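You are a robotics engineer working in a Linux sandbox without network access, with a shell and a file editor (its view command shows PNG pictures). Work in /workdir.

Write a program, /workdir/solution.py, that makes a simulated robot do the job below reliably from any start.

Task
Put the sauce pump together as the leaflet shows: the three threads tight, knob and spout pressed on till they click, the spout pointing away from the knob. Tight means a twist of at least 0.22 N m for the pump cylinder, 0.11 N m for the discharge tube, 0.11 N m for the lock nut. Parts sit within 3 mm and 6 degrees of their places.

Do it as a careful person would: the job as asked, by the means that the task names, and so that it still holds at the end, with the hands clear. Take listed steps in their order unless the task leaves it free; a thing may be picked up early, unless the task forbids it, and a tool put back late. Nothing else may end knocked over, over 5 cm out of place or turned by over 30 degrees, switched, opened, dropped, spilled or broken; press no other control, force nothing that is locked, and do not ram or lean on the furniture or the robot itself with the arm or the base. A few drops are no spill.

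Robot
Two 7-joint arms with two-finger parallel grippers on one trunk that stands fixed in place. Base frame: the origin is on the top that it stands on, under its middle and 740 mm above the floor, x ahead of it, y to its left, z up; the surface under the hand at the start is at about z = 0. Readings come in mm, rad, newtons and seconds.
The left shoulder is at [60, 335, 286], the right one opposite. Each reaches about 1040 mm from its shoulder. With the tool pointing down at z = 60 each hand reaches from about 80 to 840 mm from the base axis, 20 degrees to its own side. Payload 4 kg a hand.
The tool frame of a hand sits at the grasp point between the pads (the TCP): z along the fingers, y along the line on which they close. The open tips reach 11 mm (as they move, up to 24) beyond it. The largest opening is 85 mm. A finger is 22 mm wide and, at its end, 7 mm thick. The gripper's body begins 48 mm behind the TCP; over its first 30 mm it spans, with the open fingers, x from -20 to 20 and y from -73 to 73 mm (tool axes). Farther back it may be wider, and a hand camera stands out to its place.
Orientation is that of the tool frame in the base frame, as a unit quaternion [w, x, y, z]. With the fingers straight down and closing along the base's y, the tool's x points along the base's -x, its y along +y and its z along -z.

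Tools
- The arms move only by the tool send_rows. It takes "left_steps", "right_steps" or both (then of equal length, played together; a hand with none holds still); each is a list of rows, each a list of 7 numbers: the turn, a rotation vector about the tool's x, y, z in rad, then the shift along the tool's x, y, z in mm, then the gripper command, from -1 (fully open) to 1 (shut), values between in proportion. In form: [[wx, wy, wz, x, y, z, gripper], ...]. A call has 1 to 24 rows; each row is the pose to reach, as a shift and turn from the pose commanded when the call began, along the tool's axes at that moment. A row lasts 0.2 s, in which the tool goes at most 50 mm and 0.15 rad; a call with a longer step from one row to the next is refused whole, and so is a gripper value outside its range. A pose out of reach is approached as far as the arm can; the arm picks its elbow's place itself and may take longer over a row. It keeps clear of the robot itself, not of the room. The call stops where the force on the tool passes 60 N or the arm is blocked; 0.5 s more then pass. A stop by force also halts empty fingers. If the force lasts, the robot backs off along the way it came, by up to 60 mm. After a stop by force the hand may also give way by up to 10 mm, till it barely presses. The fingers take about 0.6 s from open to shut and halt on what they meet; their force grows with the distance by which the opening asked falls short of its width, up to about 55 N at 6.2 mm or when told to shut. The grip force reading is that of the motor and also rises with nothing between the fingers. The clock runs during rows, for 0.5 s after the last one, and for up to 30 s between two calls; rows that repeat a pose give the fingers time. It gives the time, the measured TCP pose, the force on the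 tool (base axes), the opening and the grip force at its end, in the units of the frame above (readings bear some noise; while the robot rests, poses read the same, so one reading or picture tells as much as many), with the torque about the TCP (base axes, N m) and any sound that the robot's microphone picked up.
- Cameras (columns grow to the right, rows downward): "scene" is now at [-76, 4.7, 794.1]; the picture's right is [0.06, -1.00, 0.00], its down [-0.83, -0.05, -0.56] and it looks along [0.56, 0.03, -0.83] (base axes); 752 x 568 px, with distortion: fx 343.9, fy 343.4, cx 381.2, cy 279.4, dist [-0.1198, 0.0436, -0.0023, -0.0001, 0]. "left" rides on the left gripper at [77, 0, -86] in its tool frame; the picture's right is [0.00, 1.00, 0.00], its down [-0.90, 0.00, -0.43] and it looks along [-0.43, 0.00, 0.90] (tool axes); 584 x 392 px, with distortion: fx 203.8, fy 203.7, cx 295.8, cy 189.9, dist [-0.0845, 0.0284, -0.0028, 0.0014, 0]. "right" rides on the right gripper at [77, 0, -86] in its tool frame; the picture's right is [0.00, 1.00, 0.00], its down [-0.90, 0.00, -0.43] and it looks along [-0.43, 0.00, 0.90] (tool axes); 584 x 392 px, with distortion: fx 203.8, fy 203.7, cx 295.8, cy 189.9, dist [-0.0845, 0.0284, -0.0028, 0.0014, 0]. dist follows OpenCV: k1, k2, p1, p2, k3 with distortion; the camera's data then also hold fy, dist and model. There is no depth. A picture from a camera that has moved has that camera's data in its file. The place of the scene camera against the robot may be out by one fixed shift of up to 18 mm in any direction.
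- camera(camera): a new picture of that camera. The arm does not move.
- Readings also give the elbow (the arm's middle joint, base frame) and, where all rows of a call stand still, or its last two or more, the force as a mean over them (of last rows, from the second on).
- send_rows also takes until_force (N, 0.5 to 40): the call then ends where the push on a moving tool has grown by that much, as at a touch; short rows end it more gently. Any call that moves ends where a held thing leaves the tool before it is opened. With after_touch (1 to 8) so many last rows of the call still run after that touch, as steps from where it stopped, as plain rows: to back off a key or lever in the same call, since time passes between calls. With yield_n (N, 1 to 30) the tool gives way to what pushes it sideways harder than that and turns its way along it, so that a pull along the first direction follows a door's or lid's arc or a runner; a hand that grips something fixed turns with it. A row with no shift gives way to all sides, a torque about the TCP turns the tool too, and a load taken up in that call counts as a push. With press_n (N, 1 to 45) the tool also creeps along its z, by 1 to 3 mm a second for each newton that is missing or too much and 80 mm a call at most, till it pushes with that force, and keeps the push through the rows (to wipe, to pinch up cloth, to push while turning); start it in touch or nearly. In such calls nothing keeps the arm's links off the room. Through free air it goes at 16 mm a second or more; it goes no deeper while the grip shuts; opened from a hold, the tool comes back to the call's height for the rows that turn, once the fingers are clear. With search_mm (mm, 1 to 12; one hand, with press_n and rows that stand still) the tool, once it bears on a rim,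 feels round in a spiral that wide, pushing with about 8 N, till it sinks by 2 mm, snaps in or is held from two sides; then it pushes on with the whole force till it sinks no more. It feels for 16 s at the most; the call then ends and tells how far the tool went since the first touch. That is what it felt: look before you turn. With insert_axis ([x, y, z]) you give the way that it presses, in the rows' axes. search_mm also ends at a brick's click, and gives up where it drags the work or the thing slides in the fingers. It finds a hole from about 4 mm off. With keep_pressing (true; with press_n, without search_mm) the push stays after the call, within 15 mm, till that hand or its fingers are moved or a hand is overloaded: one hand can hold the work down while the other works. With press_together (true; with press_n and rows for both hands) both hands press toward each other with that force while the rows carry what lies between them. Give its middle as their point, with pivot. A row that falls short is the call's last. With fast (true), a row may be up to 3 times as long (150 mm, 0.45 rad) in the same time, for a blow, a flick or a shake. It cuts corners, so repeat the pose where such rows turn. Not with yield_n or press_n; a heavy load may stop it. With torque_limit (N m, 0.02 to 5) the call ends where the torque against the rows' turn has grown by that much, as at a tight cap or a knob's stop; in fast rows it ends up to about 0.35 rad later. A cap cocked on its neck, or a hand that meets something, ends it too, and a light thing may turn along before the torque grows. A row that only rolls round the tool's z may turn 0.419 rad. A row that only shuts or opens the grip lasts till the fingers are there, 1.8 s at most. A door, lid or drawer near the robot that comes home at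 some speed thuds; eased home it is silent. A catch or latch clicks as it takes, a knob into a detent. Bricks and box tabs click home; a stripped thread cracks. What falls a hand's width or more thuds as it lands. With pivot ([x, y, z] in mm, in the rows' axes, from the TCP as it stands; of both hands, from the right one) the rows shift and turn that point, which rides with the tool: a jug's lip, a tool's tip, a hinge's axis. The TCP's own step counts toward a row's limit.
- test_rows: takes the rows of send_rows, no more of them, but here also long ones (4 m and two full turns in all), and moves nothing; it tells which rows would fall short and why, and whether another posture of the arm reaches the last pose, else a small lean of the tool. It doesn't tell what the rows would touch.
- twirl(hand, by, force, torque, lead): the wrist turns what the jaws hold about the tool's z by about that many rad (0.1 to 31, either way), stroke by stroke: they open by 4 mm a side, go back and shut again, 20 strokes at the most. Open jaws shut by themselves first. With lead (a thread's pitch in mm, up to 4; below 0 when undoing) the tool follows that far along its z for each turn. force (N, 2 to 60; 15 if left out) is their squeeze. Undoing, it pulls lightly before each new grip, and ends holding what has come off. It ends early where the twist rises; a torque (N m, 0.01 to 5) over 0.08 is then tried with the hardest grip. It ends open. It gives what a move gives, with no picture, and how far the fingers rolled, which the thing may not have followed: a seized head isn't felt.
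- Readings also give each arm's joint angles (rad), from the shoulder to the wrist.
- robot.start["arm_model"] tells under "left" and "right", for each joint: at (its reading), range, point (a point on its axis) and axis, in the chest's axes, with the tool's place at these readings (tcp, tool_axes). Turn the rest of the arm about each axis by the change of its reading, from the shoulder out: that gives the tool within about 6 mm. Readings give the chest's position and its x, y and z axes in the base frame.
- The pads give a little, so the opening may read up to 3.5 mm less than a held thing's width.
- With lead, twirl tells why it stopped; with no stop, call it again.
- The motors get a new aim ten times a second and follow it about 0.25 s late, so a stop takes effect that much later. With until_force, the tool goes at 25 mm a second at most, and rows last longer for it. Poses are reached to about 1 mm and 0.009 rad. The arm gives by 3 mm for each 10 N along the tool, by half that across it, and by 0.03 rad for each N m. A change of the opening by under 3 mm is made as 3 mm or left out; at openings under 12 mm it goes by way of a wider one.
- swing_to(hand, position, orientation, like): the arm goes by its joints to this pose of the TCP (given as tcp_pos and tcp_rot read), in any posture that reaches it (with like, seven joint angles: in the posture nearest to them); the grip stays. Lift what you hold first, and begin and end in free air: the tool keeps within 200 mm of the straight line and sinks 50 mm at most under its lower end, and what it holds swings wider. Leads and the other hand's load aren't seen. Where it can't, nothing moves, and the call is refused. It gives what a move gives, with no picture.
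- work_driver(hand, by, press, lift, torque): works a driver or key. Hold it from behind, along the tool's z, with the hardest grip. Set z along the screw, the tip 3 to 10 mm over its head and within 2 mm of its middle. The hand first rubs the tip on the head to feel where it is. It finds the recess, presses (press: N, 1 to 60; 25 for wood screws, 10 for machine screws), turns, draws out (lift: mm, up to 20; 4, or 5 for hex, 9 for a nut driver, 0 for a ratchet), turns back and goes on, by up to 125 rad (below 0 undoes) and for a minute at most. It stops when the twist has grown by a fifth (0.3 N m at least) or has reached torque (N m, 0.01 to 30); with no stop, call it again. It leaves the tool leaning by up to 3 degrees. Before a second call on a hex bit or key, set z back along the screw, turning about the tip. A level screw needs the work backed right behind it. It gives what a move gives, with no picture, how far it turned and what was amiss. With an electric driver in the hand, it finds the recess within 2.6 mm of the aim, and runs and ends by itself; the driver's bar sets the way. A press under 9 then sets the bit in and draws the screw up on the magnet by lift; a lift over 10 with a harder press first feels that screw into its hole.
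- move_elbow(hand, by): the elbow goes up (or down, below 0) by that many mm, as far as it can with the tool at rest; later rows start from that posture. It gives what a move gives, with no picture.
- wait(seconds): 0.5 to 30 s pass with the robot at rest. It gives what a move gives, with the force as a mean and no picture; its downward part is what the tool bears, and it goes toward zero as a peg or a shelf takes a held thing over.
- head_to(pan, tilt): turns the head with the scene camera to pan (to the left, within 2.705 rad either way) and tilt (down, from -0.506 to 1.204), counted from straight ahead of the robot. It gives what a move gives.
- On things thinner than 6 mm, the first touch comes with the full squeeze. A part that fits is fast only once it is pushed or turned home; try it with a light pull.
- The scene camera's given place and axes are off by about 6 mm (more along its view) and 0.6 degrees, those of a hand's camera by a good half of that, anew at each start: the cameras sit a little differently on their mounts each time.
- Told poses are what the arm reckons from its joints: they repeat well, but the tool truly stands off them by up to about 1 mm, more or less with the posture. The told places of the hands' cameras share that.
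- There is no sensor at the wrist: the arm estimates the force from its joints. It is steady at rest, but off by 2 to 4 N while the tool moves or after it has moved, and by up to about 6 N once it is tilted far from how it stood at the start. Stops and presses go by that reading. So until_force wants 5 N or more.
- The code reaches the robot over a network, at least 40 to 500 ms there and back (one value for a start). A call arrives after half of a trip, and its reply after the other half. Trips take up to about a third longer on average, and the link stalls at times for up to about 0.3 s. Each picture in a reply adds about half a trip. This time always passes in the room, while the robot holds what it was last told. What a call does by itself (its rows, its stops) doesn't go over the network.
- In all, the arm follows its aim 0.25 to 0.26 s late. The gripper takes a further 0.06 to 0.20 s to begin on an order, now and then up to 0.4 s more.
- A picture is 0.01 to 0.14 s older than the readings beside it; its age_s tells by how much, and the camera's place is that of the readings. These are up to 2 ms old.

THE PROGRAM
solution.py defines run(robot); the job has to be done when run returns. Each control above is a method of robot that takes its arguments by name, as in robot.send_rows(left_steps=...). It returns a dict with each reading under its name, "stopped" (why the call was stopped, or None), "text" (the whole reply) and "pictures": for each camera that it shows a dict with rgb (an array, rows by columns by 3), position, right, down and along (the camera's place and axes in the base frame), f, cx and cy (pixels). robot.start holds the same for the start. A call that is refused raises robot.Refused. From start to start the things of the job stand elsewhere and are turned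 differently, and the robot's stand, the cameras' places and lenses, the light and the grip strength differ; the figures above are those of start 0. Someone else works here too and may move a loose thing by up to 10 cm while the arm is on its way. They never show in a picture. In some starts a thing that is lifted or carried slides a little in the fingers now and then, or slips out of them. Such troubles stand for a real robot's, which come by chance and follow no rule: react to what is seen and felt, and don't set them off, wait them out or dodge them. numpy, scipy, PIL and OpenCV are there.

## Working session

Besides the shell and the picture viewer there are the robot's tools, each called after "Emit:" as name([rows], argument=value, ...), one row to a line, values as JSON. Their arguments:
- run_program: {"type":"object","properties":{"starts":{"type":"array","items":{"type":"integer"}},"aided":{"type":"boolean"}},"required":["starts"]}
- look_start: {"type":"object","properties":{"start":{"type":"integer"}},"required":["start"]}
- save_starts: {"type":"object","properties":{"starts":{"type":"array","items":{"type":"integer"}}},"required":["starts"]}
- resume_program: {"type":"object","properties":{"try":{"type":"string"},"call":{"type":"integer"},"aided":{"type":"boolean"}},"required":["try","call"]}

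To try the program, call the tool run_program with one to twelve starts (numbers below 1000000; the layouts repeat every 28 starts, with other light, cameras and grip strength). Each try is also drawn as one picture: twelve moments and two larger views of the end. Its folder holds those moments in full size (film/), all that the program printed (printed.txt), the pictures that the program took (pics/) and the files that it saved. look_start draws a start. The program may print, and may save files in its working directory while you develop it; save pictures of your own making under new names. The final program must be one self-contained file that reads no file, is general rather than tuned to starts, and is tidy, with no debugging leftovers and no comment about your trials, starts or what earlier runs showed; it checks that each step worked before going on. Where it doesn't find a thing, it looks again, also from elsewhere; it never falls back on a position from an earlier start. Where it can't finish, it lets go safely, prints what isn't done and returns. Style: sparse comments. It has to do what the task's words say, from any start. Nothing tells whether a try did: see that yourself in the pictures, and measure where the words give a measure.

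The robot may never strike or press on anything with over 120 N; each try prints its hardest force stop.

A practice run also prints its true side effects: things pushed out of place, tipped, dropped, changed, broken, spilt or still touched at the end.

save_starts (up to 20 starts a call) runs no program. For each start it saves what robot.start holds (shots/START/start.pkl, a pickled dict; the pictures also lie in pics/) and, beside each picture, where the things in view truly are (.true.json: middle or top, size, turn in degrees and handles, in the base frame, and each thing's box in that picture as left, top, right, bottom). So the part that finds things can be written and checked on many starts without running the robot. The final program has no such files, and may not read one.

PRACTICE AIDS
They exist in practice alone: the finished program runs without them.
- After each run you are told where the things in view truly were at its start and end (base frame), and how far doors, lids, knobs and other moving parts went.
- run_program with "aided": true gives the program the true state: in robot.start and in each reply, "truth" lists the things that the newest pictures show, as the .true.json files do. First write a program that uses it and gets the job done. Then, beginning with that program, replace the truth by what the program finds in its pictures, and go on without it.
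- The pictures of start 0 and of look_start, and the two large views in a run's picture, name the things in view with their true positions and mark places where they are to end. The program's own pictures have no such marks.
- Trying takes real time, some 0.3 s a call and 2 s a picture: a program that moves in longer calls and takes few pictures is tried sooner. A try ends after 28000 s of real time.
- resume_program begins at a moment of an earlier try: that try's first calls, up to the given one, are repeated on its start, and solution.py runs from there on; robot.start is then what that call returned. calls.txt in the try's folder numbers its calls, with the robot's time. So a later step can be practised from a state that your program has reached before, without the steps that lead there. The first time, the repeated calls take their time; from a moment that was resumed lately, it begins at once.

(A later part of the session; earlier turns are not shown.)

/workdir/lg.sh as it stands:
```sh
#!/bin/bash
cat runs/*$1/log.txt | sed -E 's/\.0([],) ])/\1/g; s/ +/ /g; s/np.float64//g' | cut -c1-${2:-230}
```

```bash
cd /workdir; cat src/k_steps.py
```

```text
TURN, STEP = 2 * np.pi, 0.045
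BOSS_TOP, PLATE_TOP, CYLINDER_TOP, TUBE_TOP, ROD_TOP = 38.0, 121.0, 116.0, 161.0, 218.5
NUDGES = 1.1 * np.array([(0, 0, 0), (1, 0, 0), (-1, 0, 0), (0, 1, 0), (0, -1, 0), (2, 0, 0), (-2, 0, 0),
                         (1, 1, 0), (-1, -1, 0), (1, -1, 0), (-1, 1, 0), (3, 0, 0), (-3, 0, 0)])
RINGS = np.array([radius * heading(TURN * k / count) for radius, count in ((0.0, 1), (1.5, 6), (2.9, 10)) for k in range(count)])

# needed: the least twist. press: the push that keeps the pump still. more: steps turned on once it feels tight.
Thread = namedtuple("Thread", "pitch turns needed press more")
CYLINDER_THREAD, TUBE_THREAD = Thread(2.0, 3, 0.22, 16.0, 2), Thread(2.0, 3, 0.11, 12.0, 10)
NUT_THREAD = Thread(1.5, 6, 0.11, 0.0, 0)  # under a push the fingers would slide down and drag the plate


def rolls(T, angle, step):
    return [T @ roll(a) for a in np.linspace(0, angle, int(abs(angle) / step) + 2)[1:]]


def about_tube(angle):
    return motion(np.r_[0, 0, 0, angle * UP], SMALL_PORT * EX)


def yaw(T):
    return rotvec(T[:3, :3])[2]


def rolled(before, after):
    return (yaw(inverse(before) @ after) + 0.1) % TURN - 0.1


class Assembler(Handler):
    """Mounts the parts. The pump's frame lies under the body's middle, with x toward the small port."""

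    def mounted(self):
        return [part for part in self.parts.values() if part.seat is not None]

    def pump(self, *unseen):
        """The shape of the pump so far. Unseen parts only hide the rest."""
        return sum((Shape(solids=p.solids(p.seat)) if p in unseen else p.shape.moved(p.seat) for p in self.mounted()), Shape())

    def place_pump(self, T):
        for part in self.mounted():
            part.T = T @ part.seat

    def clutter(self):
        return [solid for part in self.loose() if part.T is not None for solid in part.solids()]

    def sight_pump(self, views):
        """Measures where the pump stands. Gives how far that is from where it was thought to be; infinite if it is unclear."""
        shape, before, clutter = self.pump(), self.body.T, self.clutter()

        def best(starts):
            T, _ = max((fit(shape, T, views, freedom((4, 4, 0), (0, 0, 0.05)), clutter, tries=200) for T in starts),
                       key=lambda f: f[1])
            return fit(shape, T, views, freedom((1, 1, 0), (0, 0, 0.01)), clutter)

        def turned(T, turns=(-0.1, -0.25, 0.12)):
            return [T @ motion(np.r_[0, 0, 0, 0, 0, turn], u * EX) for turn in turns for u in (BIG_PORT, SMALL_PORT)]

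        def elsewhere():
            middle = apply(inverse(self.board), before[:3, 3])[:2]
            finds = Search(views, self.board, self.fixtures + clutter, middle - 130, middle + 130).proposals(self.body, 3)
            far, _ = best([before] + [F @ roll(turn) for F in finds for turn in (0, np.pi)])
            return [far] + turned(far)

        T, support = best([before])
        near = (0.4, 0.08) if any(arm.part for arm in self.arms.values()) else (1.0, 0.02)  # a held part hides much
        for doubt, margin, starts in ((*near, lambda: turned(before)), (0.48, 0.08, elsewhere),
                                      (0.33, 0.08, lambda: turned(before, (-0.7, -0.55, -0.4, 0.3, 0.45, 0.6)))):
            rival = best(starts()) if support < doubt else (T, support)
            if rival[1] > max(support + margin, 0.3):
                T, support = rival
        if self.plate.seat is not None:  # it may have swung about the tube
            fits = [fit(self.pump(self.plate), T @ about_tube(turn), views, freedom((1.5, 1.5, 0), (0, 0, 0.02)), clutter)
                    for turn in (0.0, 0.08, 0.16, 0.25)]
            T, support = fits[np.argmax([support - 0.015 * k for k, (_, support) in enumerate(fits)])]
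        self.place_pump(T)
        return gap(before, T)[0] if support > 0.27 else np.inf

    def find_pump(self):
        """Looks at the pump from above, with empty hands."""
        top = max(part.seat[2, 3] + part.height for part in self.mounted())
        for height in (190, 250):
            views = self.views_around(self.body.T[:3, 3], top + height)
            if views and self.sight_pump(views) < 8:
                return

    def hover(self, arm, seat, mouth):
        """Pictures of the held part and the mouth that it is to enter; the last one is taken as the hand will stand."""
        part = arm.part
        aside = -EX * (np.hypot(*part.skin[:, :2].T).max() + 8) if part.round else EY * np.copysign(68, arm.held[1, 0])
        for _ in range(3):
            T = shifted(self.body.T @ seat, UP * (mouth - seat[2, 3]))
            tool = self.tool_for(arm, T)
            views = self.study(arm, shifted(tool, 18 * UP), T[:3, 3], [tool], aside)
            if not views:
                raise Trouble(f"the {arm.name} hand can't get at the pump")
            self.check_grip(arm)
            if self.sight_pump(views) < 8:
                return views
        raise Trouble("the pump's place is uncertain")

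    def sight_mouth(self, views, u, mouth):
        """How far the mouth seems off its place; the rod can lean."""
        near = self.pump().around(np.array([u, 0, mouth]), 30.0)
        T, support = fit(near, self.body.T, views, freedom((1.2, 1.2, 0)), self.clutter())
        return (T[:3, 3] - self.body.T[:3, 3]) * (support > 0.3)

    def probe(self, arm, entry, depth):
        """Lowers the held part gently from just over the entry pose. Gives how far it got below that."""
        stopped = arm.move(arm.aimed_at(shifted(entry, 2.0 * UP)), shift=2.5, until_force=7.0)
        if not stopped:
            arm.settle(shifted(entry, 2.0 * UP), 0.25, 4)
            stopped = arm.move(shifted(arm.aim, -UP * (min(depth, 4.0) + 3.5)), shift=1.2, until_force=5.5)
        if not stopped and depth > 4:
            arm.move(shifted(arm.aim, -UP * (depth - 4)), shift=3.0, until_force=7.0)
        return entry[2, 3] - arm.T[2, 3]

    def feel_in(self, arm, entry, depth, needed, nudges, confirm=None):
        """Tries the entry pose and spots round it till the held part goes in as far as needed. Else it ends over the entry."""
        level = axes_from(UP, np.cross(entry[:3, 1], UP))
        for nudge in nudges:
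            sunk = self.probe(arm, shifted(entry, level @ nudge), depth)
            if sunk > needed and (done := confirm(arm) if confirm else True):
                return done
            if not arm.touched and sunk < 1.0 and depth > 3:
                arm.held, entry, arm.touched = shifted(arm.held, arm.T[2, :3] * sunk), shifted(entry, -sunk * UP), True
            arm.move(shifted(arm.T, UP * max(entry[2, 3] + 3 - arm.T[2, 3], 3.0)), shift=8.0)
            self.check_grip(arm)
            if 3.5 < sunk <= needed:  # it may have moved in the fingers
                break
        return False

    def check_hold(self, arm, views):
        """Measures the held part; asks for a new grip if it has swung round or can't be made out."""
        part, before = arm.part, arm.held
        if arm.pinching and not self.shows_held(arm, views):
            raise Dropped(f"the {part.name} is no longer between the fingers")
        faint = self.measure_held(arm, views) < 0.36 * part.usual and self.doubted.count(part.name) < 2
        if faint or gap(before, arm.held)[1] > 0.15:
            self.doubted.append(part.name)
            raise Trouble(f"the {part.name} does not sit in the fingers as it should")

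    def insert(self, arm, seat, mouth, depth, confirm=None):
        """Lowers the held part till its end is `depth` past the mouth, or till it stops well inside."""
        needed = min(depth - 5.5 if confirm else 0.6 * depth, 14.0)
        for nudges in (NUDGES[:5], NUDGES, 1.6 * NUDGES):
            views = self.hover(arm, seat, mouth)
            self.check_hold(arm, views)
            off = self.sight_mouth(views, seat[0, 3], mouth)
            entry = shifted(self.tool_for(arm, self.body.T @ seat), UP * (mouth - seat[2, 3]) + off)
            arm.move(shifted(entry, 14 * UP), shift=15.0)
            if done := self.feel_in(arm, entry, depth, needed, nudges, confirm):
                return done
            arm.move(shifted(arm.aim, 17 * UP), shift=8.0)
        raise Trouble(f"the {arm.part.name} would not go into its place")

    def turning_room(self, arm, solids):
        """How far the open hand can roll back and forth."""
        angles = np.arange(0, 6.5, 0.1)
        spheres, room = hand_spheres(min(FULLY_OPEN, arm.gripped + 9)), []
        for sign in (-1, 1):
            path = np.array([arm.T @ roll(sign * a) for a in angles])
            q, reached = arm.track(path)
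            blocked = ~reached
            for space, least in ((clearance(carried(spheres, path), solids), 4.0), (clearance(arm.links(q), solids), 25.0),
                                 (100 * arm.kin.margin(q), 25.0)):
                blocked |= space < min(least, space[0] - 0.5)
            room.append(angles[max(np.argmax(np.r_[blocked, True]) - 1, 0)])
        return room

    def holds_fast(self, arm):
        """Tries the held part with a light pull."""
        arm.move(shifted(arm.T, UP))
        rest, height, force = arm.aim, arm.T[2, 3], arm.force[2]
        arm.move(shifted(rest, 4 * UP), shift=1.5)
        pull = (force - arm.force[2] + 2.5 * (height + 4 - arm.T[2, 3])) / 2
        arm.move(shifted(rest, -UP), shift=1.5)
        return pull > 3.0

    def turn(self, arm, angle, press, **options):
        """Turns the held part, pressing the pump onto the board meanwhile. Tells whether the twist stopped it."""
        pressing = {"press_n": press, "keep_pressing": True} if press else {}
        return arm.send(rolls(arm.aim, angle, 0.25), **pressing, **options)

    def ease_off(self, arm):
        arm.move(shifted(arm.aim, UP * max(0.0, arm.force[2]) / 2.8), shift=4.0)

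    def start_thread(self, arm, height, mouth):
        """Gives the part a first turn. Tells by how much, if the thread, which begins at that height, has taken it."""
        if arm.part.plain and height - (arm.T @ arm.held)[2, 3] > 1.0:
            arm.move(shifted(arm.aim, -3 * UP), shift=1.2, until_force=5.5)
            if height - (arm.T @ arm.held)[2, 3] > 3.5:
                arm.move(shifted(arm.T, UP * (mouth - height + 20)), shift=6.0)
                raise Reversed(f"the {arm.part.name} slid over its thread")
        angle = float(np.clip(self.turning_room(arm, self.solids())[1] - 0.1, 0.3, 2.0))
        self.turn(arm, angle, 14.0, torque_limit=0.35)
        self.ease_off(arm)
        return angle * self.holds_fast(arm)

    def grip_anew(self, arm, place, solids):
        """Opens, rolls back and grips again. Gives the angle that the hand can turn from there."""
        arm.grip(arm.gripped + 9)
        arm.aim = arm.T
        upright = pose(place, axes_from(-UP, arm.T[:3, 0]))
        arm.move(shifted(upright, 3 * UP))
        arm.lift_elbow(40.0)
        back, forth = self.turning_room(arm, solids)
        back = min(back, max(0.0, 5.9 - forth), 3.2)
        arm.send(rolls(arm.aim, -back, 0.4))
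        arm.move(arm.aimed_at(upright @ roll(-back)))
        arm.settle(upright @ roll(-back), 0.6, 2)
        arm.grip(0.0)
        if abs(arm.width - arm.gripped) > 3:
            raise Trouble(f"the fingers have lost the {arm.part.name}")
        return back + forth

    def follow(self, arm, T, spread):
        """Measures anew the pose of the pump, which may turn along with the held part."""
        free = spread * freedom((0.5, 0.5, 0), (0, 0, 0.03))
        return fit(self.pump(self.plate), T, [arm.picture()], free, self.clutter(), apply(inverse(T), arm.T[:3, 3]))[0]

    def tighten(self, arm, thread, steps, enough):
        """Turns on by small steps. Tells whether it came tight: the twist, which reads noisily, has surely become
        enough, or the whole pump is seen to turn."""
        twists, turns, tight, T = [], [], False, self.follow(arm, self.body.T, 3.0)
        while len(twists) < steps:
            self.turn(arm, STEP, thread.press)
            twists.append(arm.reading("torque")[2])
            before, T = T, self.follow(arm, T, 1.0)
            turns.append(min(yaw(inverse(T) @ before), 0.8 * STEP))
            if sum(turns[-3:]) > 1.3 * STEP:
                return True
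            if not tight and any(np.mean(twists[-n:]) > enough + 0.04 + 0.22 / np.sqrt(n) for n in range(2, len(twists) + 1)):
                tight, steps = True, len(twists) + thread.more
        return tight

    def screw(self, arm, thread, turned):
        """Turns the held part down its thread, stroke by stroke, till it is tight."""
        others, idle, stops = self.solids(), [0.08], 0
        top = np.r_[(arm.T @ arm.held)[:2, 3], arm.T[2, 3] + 1]
        for _ in range(50):
            room = self.grip_anew(arm, top - UP * thread.pitch * min(turned, thread.turns), others)
            start, left, tight = arm.T, (thread.turns - turned) * TURN, False
            if left > 0.6 and stops < 2:
                stopped = self.turn(arm, min(room - 0.1, left - 0.4, 5.9), thread.press, torque_limit=0.35)
                stops = stops + 1 if stopped or arm.reading("torque")[2] > 0.33 else 0
                idle += [] if stops else [arm.reading("torque")[2]]
            else:
                steps, stops = min(max(int(room / STEP) - 2 - thread.more, 8), 14 if left > 0.6 else 45), 0
                tight = self.tighten(arm, thread, steps, max(thread.needed, 0.2 * (left > 1)) + np.median(idle))
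            turned += rolled(start, arm.T) / TURN
            if thread.press:
                self.ease_off(arm)
            if tight:
                return
            if turned > thread.turns + 1.5:
                break
        raise Trouble(f"the {arm.part.name} did not come tight")

    def clicked(self):
        return any(re.search("click|snap", sound) for sound in self.heard)

    def push(self, arm, lowest, limit):
        """Pushes straight down by small steps till something clicks, or to the height or the force given."""
        start = arm.T[:2, 3]
        while arm.T[2, 3] > lowest and arm.force[2] < limit and not self.clicked():
            if arm.move(shifted(arm.aim, np.r_[0.7 * (start - arm.T[:2, 3]), -2.0]), shift=1.0):
                break
        self.ease_off(arm)

    def press_home(self, part):
        """Presses the knob down with the finger tips, or the spout in a grip on its pipe, which also lines that up."""
        width, spot = (0.0, UP * part.height) if part.round else (11.8, np.array([4.0, 0.0, 33.0]))
        tools = np.array([part.T @ pose(spot + UP * finger_reach(width), rot(UP * turn) @ TOOL_DOWN)
                          for turn in (SPINS if part.round else (0, np.pi))])
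        tools = tools[clearance(carried(hand_spheres(30.0), tools), self.things(part)) > 3]
        costs = np.array([arm.effort(tools, self.solids()) for arm in self.arms.values()])
        if not np.isfinite(costs).any():
            raise Trouble(f"no hand can press the {part.name}")
        hand, k = np.unravel_index(costs.argmin(), costs.shape)
        arm, tool = self.arms[HANDS[hand]], tools[k]
        self.make_way(arm)
        arm.grip(30.0)
        arm.travel(shifted(tool, 50 * UP), self.solids(), [tool])
        ready = shifted(tool, 20 * UP * part.round)
        if not arm.move(arm.aimed_at(ready), shift=8.0, until_force=9.0):
            arm.settle(ready)
            arm.grip(0.0)
            if part.round:
                arm.move(shifted(arm.aim, -22 * UP), shift=2.0, until_force=7.0)
            self.push(arm, tool[2, 3] - (4 if part.round else 12), 53.0)
        arm.grip(30.0)
        arm.move(shifted(arm.T, 50 * UP))
        self.last = arm

    def pick(self, part, u, z):
        """Fetches the part. Gives the arm and the seat on the pump, spun to suit that hand."""
        arm, seat = self.fetch(part, self.body.T @ pose((u, 0, z)))
        return arm, pose((u, 0, z), self.body.T[:3, :3].T @ seat[:3, :3])

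    def take_hold(self, part, turn=0.0):
        """Grips a part that is on the pump, so that it can be turned by that much."""
        off = self.inspect(part)[1]
        part.T = shifted(part.T, UP * max(0.0, off[2, 3] - 1)) @ roll(0.0 if part.round else yaw(off))
        plan = self.plan(part, part.grasps(True), [(part.T @ roll(turn), 0.0)])[1]
        if not plan:
            raise Trouble(f"no hand can take the {part.name}")
        arm, way, part.T, _ = plan
        self.make_way(arm)
        self.close_on(arm, part, way)
        part.seat = None
        return arm

    def swivel(self, part, turn):
        """Turns the plate or the spout about the discharge tube."""
        seat, arm = part.seat, self.take_hold(part, turn)
        try:
            arm.move(self.body.T @ about_tube(turn) @ inverse(self.body.T) @ arm.aim, turn=0.02)
        finally:
            self.release(arm, seat[0, 3], seat[2, 3])

    def release(self, arm, u, z):
        part, self.last = arm.part, arm
        self.let_go(arm)
        part.seat = pose((u, 0, z))
        self.released.add(part.name)
        self.place_pump(self.body.T)

    def inspect(self, part):
        """Looks at a part on the pump. Tells whether it is there, and gives its pose as seen from its seat."""
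        top, arm = apply(part.T, UP * part.height), self.last
        self.make_way(arm)
        over = pose(top + 45 * UP, axes_from(-UP, arm.T[:3, 0]))
        views = self.study(arm, over, top, aside=(15 if part is self.plate else -25) * EX)
        seat = part.seat
        if part is not self.plate:
            part.seat, part.T = None, None
        self.sight_pump(views)
        others, found = self.things(part), []
        free = freedom((0.6, 0.6, 1.5), 0.02) if part.round else freedom((1.2, 1.2, 1.5), (0.02, 0.02, 0.08))
        for rise in (0.0, 4.0, 9.0, -10.0)[:3 + (part.name == "second collar")]:
            for turn in (0.0,) if part.round else (0.0, -0.12, -0.25) if part is self.plate else SPINS:
                T, support = fit(part.shape, shifted(self.body.T @ about_tube(turn) @ seat, rise * UP), views, free, others,
                                 UP * part.height / 2, part.layer, 150)
                found.append((support / part.usual - 0.01 * max(rise, 0) - 0.05 * (turn != 0), T))
        likeness, T = max(found, key=lambda f: f[0])
        likeness = max((likeness + tint(part, T, views, others)) / 2, 0.0 if isinstance(part, Ball) else likeness)
        part.seat = seat
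        self.place_pump(self.body.T)
        off = inverse(part.T) @ T
        return likeness > ALIKE and off[2, 3] > -6, off

    def drop_in(self, part, u, z, mouth, low=None):
        """Lowers a part to its seat, or to `low` where the fingers can go no deeper."""
        if part.seat is None:
            arm, seat = self.pick(part, u, low or z)
            self.insert(arm, seat, mouth, mouth - seat[2, 3] - 1.5 * bool(low))
            self.release(arm, u, z)
        self.check(part)

    def steer_down(self, part, u, z, mouth, low):
        """Takes a part down the rod, then steers it over the tube (the plate) or into the plate's hole (the bush)."""
        if part.seat is None:
            arm, seat = self.pick(part, u, low)
            self.insert(arm, seat if part.round else about_tube(0.03) @ seat, ROD_TOP, ROD_TOP - mouth - 9)
        else:
            arm = self.take_hold(part)
            arm.move(shifted(arm.T, UP * max(4.0, self.body.T[2, 3] + mouth + 4 - (arm.T @ arm.held)[2, 3])), shift=4.0)
        T = arm.T @ arm.held
        place = np.r_[T[:2, 3], self.body.T[2, 3] + mouth]
        if part.round:
            plate = self.plate
            seen, _ = fit(plate.shape, plate.T, [arm.picture()], freedom((2, 2, 1), (0, 0, 0.02)), self.things(plate))
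            place = apply(seen, (u, 0, plate.height))
        depth = mouth - low
        entered = self.feel_in(arm, self.tool_for(arm, pose(place, T[:3, :3])), depth, min(0.6 * depth, 3.5), RINGS)
        self.release(arm, u, z)
        if self.check(part)[2, 3] > 2.2 or not entered:
            raise Trouble(f"the {part.name} would not go down to its seat")

    def screw_on(self, part, u, z, mouth, thread):
        if part.seat is None:
            arm, seat = self.pick(part, u, z + thread.pitch * thread.turns)
            start = seat[2, 3]
            turned = self.insert(arm, seat, mouth, mouth - start + 1, lambda _: self.start_thread(arm, start, mouth)) / TURN
        else:
            arm, turned = self.take_hold(part), 0.0
        try:
            self.screw(arm, thread, turned)
        finally:
            self.release(arm, u, z)
        self.check(part)

    def press_on(self, part, u, z, mouth):
        if part.seat is None:
            arm, seat = self.pick(part, u, z)
            self.heard.clear()
            self.insert(arm, seat, mouth, 6.0 if part.round else 9.0)
            if part.round:
                self.push(arm, self.tool_for(arm, self.body.T @ seat)[2, 3] - 3, 26.0)
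            self.release(arm, u, z)
        for presses in range(4):
            askew = self.straighten(part)
            if self.clicked() or presses == 3:
                break
            self.press_home(part)
        if not self.clicked():
            self.unsure.append(f"no click was heard from the {part.name}")
        if abs(askew) > 0.1:
            self.unsure.append(f"the {part.name} seems to point {np.degrees(abs(askew)):.0f} degrees aside")

    def straighten(self, part):
        """Checks a part on the pump and, if it is the spout and still loose, turns it roughly away from the knob."""
        for _ in range(9):
            askew = yaw(self.check(part)) * (not part.round)
            if abs(askew) < 0.3 or self.clicked():
                return askew
            self.swivel(part, -np.clip(askew, -0.5, 0.5))
        raise Trouble(f"the {part.name} would not point the right way")

    def true_plate(self, low, high, margin):
        """Measures how far the plate's big hole lies beside the rod. Gives the turn that it took to get it into that range."""
        plate, turned = self.plate, 0.0
        for tries_left in (2, 1, 0):
            there, off = self.inspect(plate)
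            if not there:
                self.unsure.append("the plate is hard to make out on the pump")
                break
            plate.seat = plate.seat @ pose(off[:3, 3] * (1, 1, 0)) @ roll(yaw(off))
            self.place_pump(self.body.T)
            aside = apply(plate.seat, BIG_PORT * EX)[1]
            if low < aside < high or not tries_left:
                break
            turn = (aside - np.clip(aside, low + margin, high - margin)) / (SMALL_PORT - BIG_PORT)
            self.swivel(plate, turn)
            turned += turn
        return turned

    def lay_plate(self, part, *how):
        """The lock nut will take the plate round a little, so it is laid a little the other way."""
        self.steer_down(part, *how)
        self.true_plate(-3.0, -1.2, 0.9)

    def lock_plate(self, part, *how):
        if not self.locked:
            self.screw_on(part, *how)
            self.locked = True
        if self.true_plate(-2.5, 2.5, 1.0) > 0:
            self.unsure.append("the plate had to be turned back after it was locked, which may have eased the discharge tube")

    def steps(self):
        """The leaflet's steps: part, means, place along the pump, height of the seat, and what the means needs."""
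        return [("white ball", self.drop_in, BIG_PORT, 26.0, BOSS_TOP, 35.5),
                ("blue ball", self.drop_in, SMALL_PORT, 26.0, BOSS_TOP, 35.5),
                ("seal", self.drop_in, BIG_PORT, 26.0, BOSS_TOP, 33.5),
                ("cylinder", self.screw_on, BIG_PORT, 31.0, BOSS_TOP, CYLINDER_THREAD),
                ("discharge tube", self.screw_on, SMALL_PORT, 26.0, BOSS_TOP, TUBE_THREAD),
                ("plunger", self.drop_in, BIG_PORT, 50.0, CYLINDER_TOP),
                ("bridge plate", self.lay_plate, 0.0, 116.0, TUBE_TOP, 116.0),
                ("lock nut", self.lock_plate, SMALL_PORT, 121.0, TUBE_TOP, NUT_THREAD),
                ("guide bush", self.steer_down, BIG_PORT, 116.0, PLATE_TOP, 118.5),
                ("first collar", self.drop_in, BIG_PORT, 131.0, ROD_TOP, 153.0),
                ("second collar", self.drop_in, BIG_PORT, 141.0, ROD_TOP, 153.0),
                ("spring", self.drop_in, BIG_PORT, 151.0, ROD_TOP, 153.0),
                ("washer", self.drop_in, BIG_PORT, 201.0, ROD_TOP, 204.0),
                ("knob", self.press_on, BIG_PORT, 208.5, ROD_TOP),
                ("spout", self.press_on, SMALL_PORT, 143.0, TUBE_TOP)]

    def check(self, part):
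        """Makes sure that a part let go on the pump is there and has not fallen elsewhere. Gives its pose from its seat."""
        there, off = self.inspect(part)
        if not there:
            near, part.seat, part.T = part.centre * (1, 1, 0), None, None
            self.locate(part, near)
            raise Trouble(f"the {part.name} is not on the pump")
        return off

    def look_for_dropped(self, arm, u, z):
        part = arm.part
        near = apply(arm.T @ arm.held, part.middle) * (1, 1, 0)
        if norm(near[:2] - apply(self.body.T, (u, 0, 0))[:2]) < 30:
            self.release(arm, u, z)
            self.heard.clear()
            self.check(part)
        else:
            self.let_go(arm)
            part.T = None
            self.locate(part, near)

    def recover(self, part, u, z, trouble):
        """Empties the hands and looks again at what the trouble may have changed."""
        for arm in self.arms.values():
            if arm.part and isinstance(trouble, Dropped):
                self.look_for_dropped(arm, u, z)
            elif arm.part:
                self.set_aside(arm)
        if isinstance(trouble, Reversed):
            part.T, part.sided = part.end_over_end(part.T), True
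        elif not isinstance(trouble, (Dropped, Missing)):
            self.find_pump()
            if part.seat is None and part.T is not None:
                self.look_again(part)

    def carry_out(self, name, step, u, z, *how):
        part, troubles = self.parts[name], []
        while len(troubles) < 8 and sum(isinstance(trouble, Missing) for trouble in troubles) < 3:
            try:
                if troubles:
                    self.recover(part, u, z, troubles[-1])
                if troubles and isinstance(troubles[-1], Missing) and name in self.released:
                    self.unsure.append(f"the {name} is hard to see on the pump, though it lies nowhere else")
                    part.seat = pose((u, 0, z))
                    return self.place_pump(self.body.T)
                return step(part, u, z, *how)
            except (Trouble, Dropped, ValueError, self.robot.Refused) as trouble:
                troubles.append(trouble)
                print(f"{name}: {trouble}")
        raise Trouble(f"the {name} could not be mounted")

    def stand_clear(self):
        for arm in self.arms.values():
            try:
                if arm.part:
                    self.set_aside(arm)
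            except (Trouble, Dropped, self.robot.Refused):
                self.let_go(arm)
            try:
                arm.travel(PARKING[arm.name], self.solids())
            except (Trouble, self.robot.Refused) as trouble:
                print(trouble)


def run(robot):
    bench = Assembler(robot)
    steps = bench.steps()
    try:
        bench.get_bearings()
        while steps:
            bench.carry_out(*steps[0])
            steps.pop(0)
        print(f"All steps are done, but {'; '.join(bench.unsure)}." if bench.unsure else "The pump is put together.")
    except Exception as trouble:
        print(f"Stopped: {trouble}. Not done: {', '.join(step[0] for step in steps)}.")
    if bench.fixtures:
        bench.stand_clear()
```

```bash
cd /workdir; ./lg.sh 064_start179 220 | head -70; cat src/d_arm.py
```

```text
[1524s c898] plan guide bush 3.2s right final w 28 pitch 25 tool tilt 26 -> 25 from [-161.8 80.2 19.7] t 1.2
[1537s c903] examine guide bush 1.0s True [-162.1 80.1 19.5] t 0 like 1.12 th [0, 1]
[1546s c909] taken guide bush width 28.1/28 now 28.1 grip 19.0
[1592s c920] pump 0.4s sup 0.54 moved 0.2 [-0.5 0.8] -5.2 [2, 3]
[1592s c920] held guide bush 0.61 d [-0.4 -0.15 0.09] [ 0. -1.1 -0. ] end [ 3.86 -0.19 31.09] th 4
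[1592s c920] mouth off (tool) [ 0.41 -0.11 -0.19] [5]
[1607s c927] probe guide bush sunk 90.1/88.5 end [-24.7 -0.3 128.4] F [ 1. -0. 3.] 
[1613s c934] probe guide bush sunk -0.1/2.5 end [-25.5 -2.5 121.2] F [ 1. -1. 3.] 
[1613s c935] > send_rows {'press_n': 8, 'search_mm': 4, 'insert_axis': [0.4037515639857864, -0.0041799709724237855, 0.9148591161603521]} the right tool went since the first touch: [-1.8, -3.6, -3.7]
[1630s c936] TRIAL 0 tool [-1.4 -1.8 0.1] -> [-2.8 1.9 -3.6] F [3.6 0.1 8.4] 24s [(' bush', [521, -32, 126], 92), ('plate', [508, -12, 119], 126)]
[1638s c943] probe guide bush sunk 0.3/2.5 end [-21.1 -0.7 120.8] F [ 0. -1. 6.] 
[1638s c944] > send_rows {'press_n': 8, 'search_mm': 4, 'insert_axis': [0.401621741003125, -0.00924196499685706, 0.9157590093668834]} the right tool went since the first touch: [0.6, 4.6, -3.3]
[1655s c945] TRIAL 1 tool [ 3. -0.3 -0.3] -> [ 6.2 -3.7 -3.7] F [-0.4 -3.5 8.7] 23s [(' bush', [519, -24, 129], 107), ('plate', [511, -9, 119], 131)]
[1662s c952] probe guide bush sunk 3.3/2.5 end [-25.2 -0. 117.8] F [ 2. -1. 2.] 
[1662s c952] TRIAL 2 direct [-1.2 0.4 -3.3]
[1669s c959] probe guide bush sunk 3.5/2.5 end [-24. -4. 117.6] F [-0. -2. 2.] 
[1669s c959] TRIAL 3 direct [ 0.2 -3.4 -3.5]
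[1676s c966] probe guide bush sunk 3.4/2.5 end [-22.7 2.1 117.7] F [ 2. -0. 4.] 
[1676s c966] TRIAL 4 direct [ 1.4 2.7 -3.4]
[1683s c973] probe guide bush sunk 3.5/2.5 end [-27.5 -1.1 117.6] F [ 1. -2. 2.] 
[1683s c973] TRIAL 5 direct [-3.5 -0.6 -3.5]
[1690s c980] probe guide bush sunk 3.2/2.5 end [-22.5 -1.2 117.8] F [ 2. -2. 2.] 
[1690s c980] TRIAL 6 direct [ 1.8 -0.8 -3.2]
[1696s c987] probe guide bush sunk 3.4/2.5 end [-25. 0.9 117.7] F [ 0. -2. 2.] 
[1696s c987] TRIAL 7 direct [-0.9 1.5 -3.4]
[1703s c994] probe guide bush sunk 3.5/2.5 end [-24.4 -2. 117.6] F [ 1. -4. 3.] 
[1703s c994] TRIAL 8 direct [-0.2 -1.2 -3.5]
[1710s c1001] probe guide bush sunk 3.4/2.5 end [-21.8 0.6 117.7] F [ 1. -2. 3.] 
[1710s c1001] TRIAL 9 direct [ 2.4 1.3 -3.4]
[1717s c1008] probe guide bush sunk 3.6/2.5 end [-25. -0.1 117.5] F [-0. -3. 3.] 
[1717s c1008] TRIAL 10 direct [-1. 0.5 -3.6]
[1724s c1015] probe guide bush sunk 3.6/2.5 end [-23. -3.3 117.5] F [ 0. -2. 2.] 
[1724s c1015] TRIAL 11 direct [ 1.1 -2.7 -3.6]
[1728s c1018] probe guide bush sunk 3.6/2.5 end [-24.3 1.4 117.5] F [-0. -1. 4.] 
[1728s c1018] TRIAL 12 direct [-0.3 2. -3.6]
[1735s c1025] probe guide bush sunk 3.4/2.5 end [-25.7 -2.1 117.7] F [ 1. -2. 2.] 
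[1735s c1025] TRIAL 13 direct [-1.7 -1.6 -3.4]
[1741s c1032] probe guide bush sunk 3.3/2.5 end [-22.6 -0.5 117.8] F [ 1. -1. 1.] 
[1741s c1032] TRIAL 14 direct [ 1.5 -0. -3.3]
[1748s c1039] probe guide bush sunk 3.7/2.5 end [-26.6 0.7 117.4] F [ 2. -1. 3.] 
[1748s c1039] TRIAL 15 direct [-2.5 1.4 -3.7]
FULLY_OPEN = 85.0


class Trouble(Exception):
    """A step did not go as planned."""


class Missing(Trouble):
    """A part could not be found."""


class Reversed(Trouble):
    """The held part is upside down, which its looks did not tell."""


class Dropped(Exception):
    """The held part left the fingers."""


def steps_along(path, shift=45.0, turn=0.14):
    """Poses along a path, as few as the limits of a row allow. After a long leg the corner is repeated, lest it be cut."""
    steps, count = [], 0
    for a, b in zip(path, path[1:]):
        far, turned = gap(a, b)
        steps += [a] * (count > 1)
        count = int(np.ceil(max(far / shift, turned / turn, 1e-6)))
        steps += [blend(a, b, (k + 1) / count) for k in range(count)]
    return steps


class Arm:
    def __init__(self, rig, name):
        start = rig.robot.start
        self.rig, self.robot, self.name = rig, rig.robot, name
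        self.kin = Kinematics(start["arm_model"][name], pose(start["chest position"], np.array(start["chest axes"]).T))
        self.aim = self.T
        self.opening = FULLY_OPEN
        self.part, self.held, self.gripped, self.touched, self.trail = None, None, FULLY_OPEN, False, []
        self.mount = inverse(self.T) @ told_place(start["pictures"][name])
        self.correction = np.eye(4)

    def reading(self, key):
        return np.array(self.rig.state[f"{self.name}_{key}"], float)

    @property
    def T(self):
        return pose(self.reading("tcp_pos"), Rotation.from_quat(np.roll(self.reading("tcp_rot"), -1)).as_matrix())

    @property
    def q(self):
        return self.reading("joint angles")

    @property
    def width(self):
        return float(self.reading("grip_width"))

    @property
    def force(self):
        return self.reading("wrist_force")

    @property
    def squeeze(self):
        return float(self.reading("gripper_force"))

    @property
    def pinching(self):
        """Whether it holds the seal across, too lightly to be felt."""
        return isinstance(self.part, Seal) and self.gripped > 20

    def command(self, tool, **arguments):
        reply = self.rig.state = getattr(self.robot, tool)(**arguments)
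        self.rig.heard += sounds(reply)
        return reply

    def send(self, goals, **options):
        """Plays the goals as rows; tells why it stopped, if it did."""
        grip = float(np.clip(1 - self.opening / 42.6, -1, 1))
        for first in range(0, len(goals), 24):
            steps = inverse(self.aim) @ np.array(goals[first:first + 24])
            rows = [[*map(float, rotvec(s[:3, :3])), *map(float, s[:3, 3]), grip] for s in steps]
            stopped = self.command("send_rows", **{f"{self.name}_steps": rows}, **options)["stopped"]
            last = self.aim @ steps[-1]
            self.aim = self.T if stopped or "press_n" in options else pose(last[:3, 3], axes_from(last[:3, 2], last[:3, 0]))
            if stopped and self.part and "left the tool" in stopped:
                raise Dropped(f"the {self.part.name} slipped from the fingers")
            if stopped:
                return stopped
        return None

    def move(self, *goals, shift=45.0, turn=0.14, **options):
        pace = self.part.pace if self.part else 1.0
        return self.send(steps_along([self.aim, *goals], min(shift, 45.0 * pace), min(turn, 0.14 * pace)), **options)

    def grip(self, opening, rows=1):
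        self.opening = opening
        return self.send([self.aim] * rows)

    def aimed_at(self, goal):
        """The pose to command so that the tool, lagging as it does now, comes to the goal."""
        return goal @ inverse(self.T) @ self.aim

    def settle(self, goal, within=0.35, tries=3):
        for _ in range(tries):
            far, turned = gap(self.T, goal)
            if far < within and turned < 0.006:
                break
            self.move(self.aimed_at(blend(self.T, goal, 0.85)))

    def links(self, q):
        _, points, _ = self.kin.forward(q)
        shares = np.linspace(0, 1, 6)[:, None]
        centres = np.concatenate([points[:, None, a] + shares * (points[:, None, b] - points[:, None, a])
                                  for a, b in ((2, 3), (3, 5))], 1)
        return np.concatenate([centres, np.full(centres.shape[:2] + (1,), 60.0)], 2)

    def body(self):
        """The hand and what it holds, as spheres."""
        load = apply(self.held, self.part.skin) if self.part else np.zeros((0, 3))
        return np.vstack([hand_spheres(max(self.opening, self.width)), np.pad(load, ((0, 0), (0, 1)), constant_values=2.0)])

    def effort(self, goals, solids):
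        """How awkward each goal is for the arm; infinite where it is out of reach."""
        costs = np.full(len(goals), np.inf)
        for flipped, (q, reached) in enumerate(self.kin.postures(goals) if len(goals) else ()):
            margin = np.maximum(self.kin.margin(q), 0.01)
            bend = np.abs(q[:, 5]) + 1e-3
            fine = reached & (margin > 0.12) & (bend > 0.3) & (clearance(self.links(q), solids) > 15)
            cost = 2.0 * flipped + 0.12 * np.abs(q - self.q).max(axis=1) + 0.25 / margin + 0.25 / bend**2
            costs = np.minimum(costs, np.where(fine, cost, np.inf))
        return costs

    def track(self, path, q=None):
        """The joint angles that the controller will take along the path, and whether each pose is within reach."""
        q, taken = self.q if q is None else q, []
        for goal in path:
            q, reached = self.kin.solve(goal[None], q, 3)
            taken.append((q[0], reached[0]))
        return map(np.array, zip(*taken))

    def can_follow(self, path, solids, slack):
        """Whether the arm gets along the path, clear of its joints' ends, of a straight wrist and of the solids."""
        q, reached = self.track(path)
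        return (reached.all() and self.kin.margin(q).min() > min(slack, self.kin.margin(self.q) - 0.06)
                and np.abs(q[:, 5]).min() > min(0.22, abs(self.q[5]) - 0.05)
                and clearance(self.links(q), solids).min() > min(8.0, clearance(self.links(self.q[None]), solids)[0] - 2))

    def raised(self, T, height):
        """The pose lifted to a height, drawn in where the arm would be too short or the wrist too bent."""
        if height <= T[2, 3]:
            return T
        inward = unit((self.kin.points[1] - T[:3, 3]) * (1, 1, 0))
        poses = np.array([shifted(T, UP * (height - T[2, 3]) + back * inward) for back in range(0, 301, 20)])
        q = self.kin.seeds(poses)
        return poses[np.argmax((q[:, 3] > 0.6) & (np.abs(q[:, 5]) < 1.82))]

    def ways_up(self, T, height):
        """Ways from a pose up to a height: straight, or first back along the tool or aside."""
        yield [T, self.raised(T, height)]
        for out in [T @ pose((0, 0, -70))] + [shifted(T, 40 * heading(a) + 10 * UP) for a in np.arange(6) * np.pi / 3]:
            yield [T, out, self.raised(out, height)]

    def arrivals(self, way):
        """Postures at the way's end from which the arm can go back along it to a good posture at its start."""
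        ends = [self.track(steps_along(way, 30.0, 0.12), q[0]) for q, reached in self.kin.postures(way[0][None]) if reached[0]]
        return [q[-1] for q, reached in ends if reached.all()]

    def routes(self, goal, clear):
        yield [self.T, goal]
        floor = min(self.T[2, 3], goal[2, 3])
        for height in [floor + 40] + [h for h in (130, 190, 250, 320, 400) if h > floor + 60]:
            up, down = (next(filter(clear, self.ways_up(T, height)), None) for T in (self.T, goal))
            if up and down:
                yield up + down[::-1]
                here = self.kin.solve(up[-1][None], self.q)[0][0]
                for there in self.arrivals(down):
                    yield [*up, *self.kin.forward(np.linspace(here, there, 14)[1:-1])[0], *down[::-1]]

    def route(self, goal, solids, onward, margin, slack=0.08):
        body, ends = self.body(), np.array([self.T, goal])
        room = clearance(carried(body, ends), solids)

        def clear(way):
            path = np.array(steps_along(way, 12.0, 0.07))
            to_end = np.linalg.norm(path[:, None, :3, 3] - ends[:, :3, 3], axis=2)
            return (clearance(carried(body, path), solids) >= np.minimum(margin, (room - 1.5 + 0.1 * to_end).min(axis=1))).all()

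        return next((way for way in self.routes(goal, clear)
                     if clear(way) and self.can_follow(steps_along(way + list(onward), 30.0, 0.12), solids, slack)), None)

    def lift_elbow(self, tolerated):
        best, reached = self.kin.solve(self.T[None], self.q, 40, 0.5)
        rise = self.kin.forward(best)[1][0, 3, 2] - self.reading("elbow")[2]
        if reached[0] and rise > tolerated:
            self.command("move_elbow", hand=self.name, by=float(rise))
            self.aim = self.T

    def swing(self, goal, solids, branch):
        """Changes posture high above the work."""
        for height in (380, 450):
            a, b = self.raised(self.T, height), self.raised(goal, height)
            way, postures = self.route(a, solids, (), 10.0), self.arrivals([goal, b])[branch:]
            if way and postures:
                self.move(*way[1:])
                turn = np.roll(Rotation.from_matrix(b[:3, :3]).as_quat(), 1)
                try:
                    self.command("swing_to", hand=self.name, position=b[:3, 3].tolist(), orientation=turn.tolist(),
                                 like=postures[0].tolist())
                except self.robot.Refused:
                    continue
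                self.aim = self.T
                return

    def back_out(self, solids):
        """Returns to a high pose that the arm has passed before."""
        for T in [T for T in reversed(self.trail) if T[2, 3] > self.T[2, 3] + 30][:6]:
            way = self.route(T, solids, (), 6.0)
            if way:
                self.move(*way[1:])
                return

    def travel(self, goal, solids, onward=(), insist=True):
        """Goes to the goal clear of the solids, in a posture from which the onward poses can be reached too."""
        self.lift_elbow(45.0)
        remedies = [lambda: self.lift_elbow(4.0), lambda: self.swing(goal, solids, 0), lambda: self.back_out(solids),
                    lambda: self.swing(goal, solids, 1)]
        for remedy in remedies * insist + [None]:
            way = next(filter(None, (self.route(goal, solids, onward, *room) for room in ((14.0, 0.18), (14.0,), (3.0,)))), None)
            if way:
                self.aim, self.trail = self.T, (self.trail + way[:-1])[-30:]
                stopped = self.move(*way[1:])
                far, turned = gap(self.T, goal)
                if not stopped and far < 6 and turned < 0.05:
                    return
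            if remedy:
                remedy()
        raise Trouble(f"the {self.name} arm found no way to {goal[:3, 3].round()}")

    def camera_pose(self, eye, towards, down):
        """The tool pose that puts the camera at `eye`, looking at a point."""
        along = unit(towards - eye)
        return pose(eye, axes_from(along, np.cross(down, along))) @ inverse(self.mount)

    def picture(self):
        return View(self.robot.camera(camera=self.name)["pictures"][self.name], self)


def told_place(picture):
    return pose(picture["position"], axes_from(picture["along"], picture["right"]))


def sounds(reply):
    return [line for line in reply["text"].splitlines() if re.search(r"sound|heard|click|thud|crack", line)]
```

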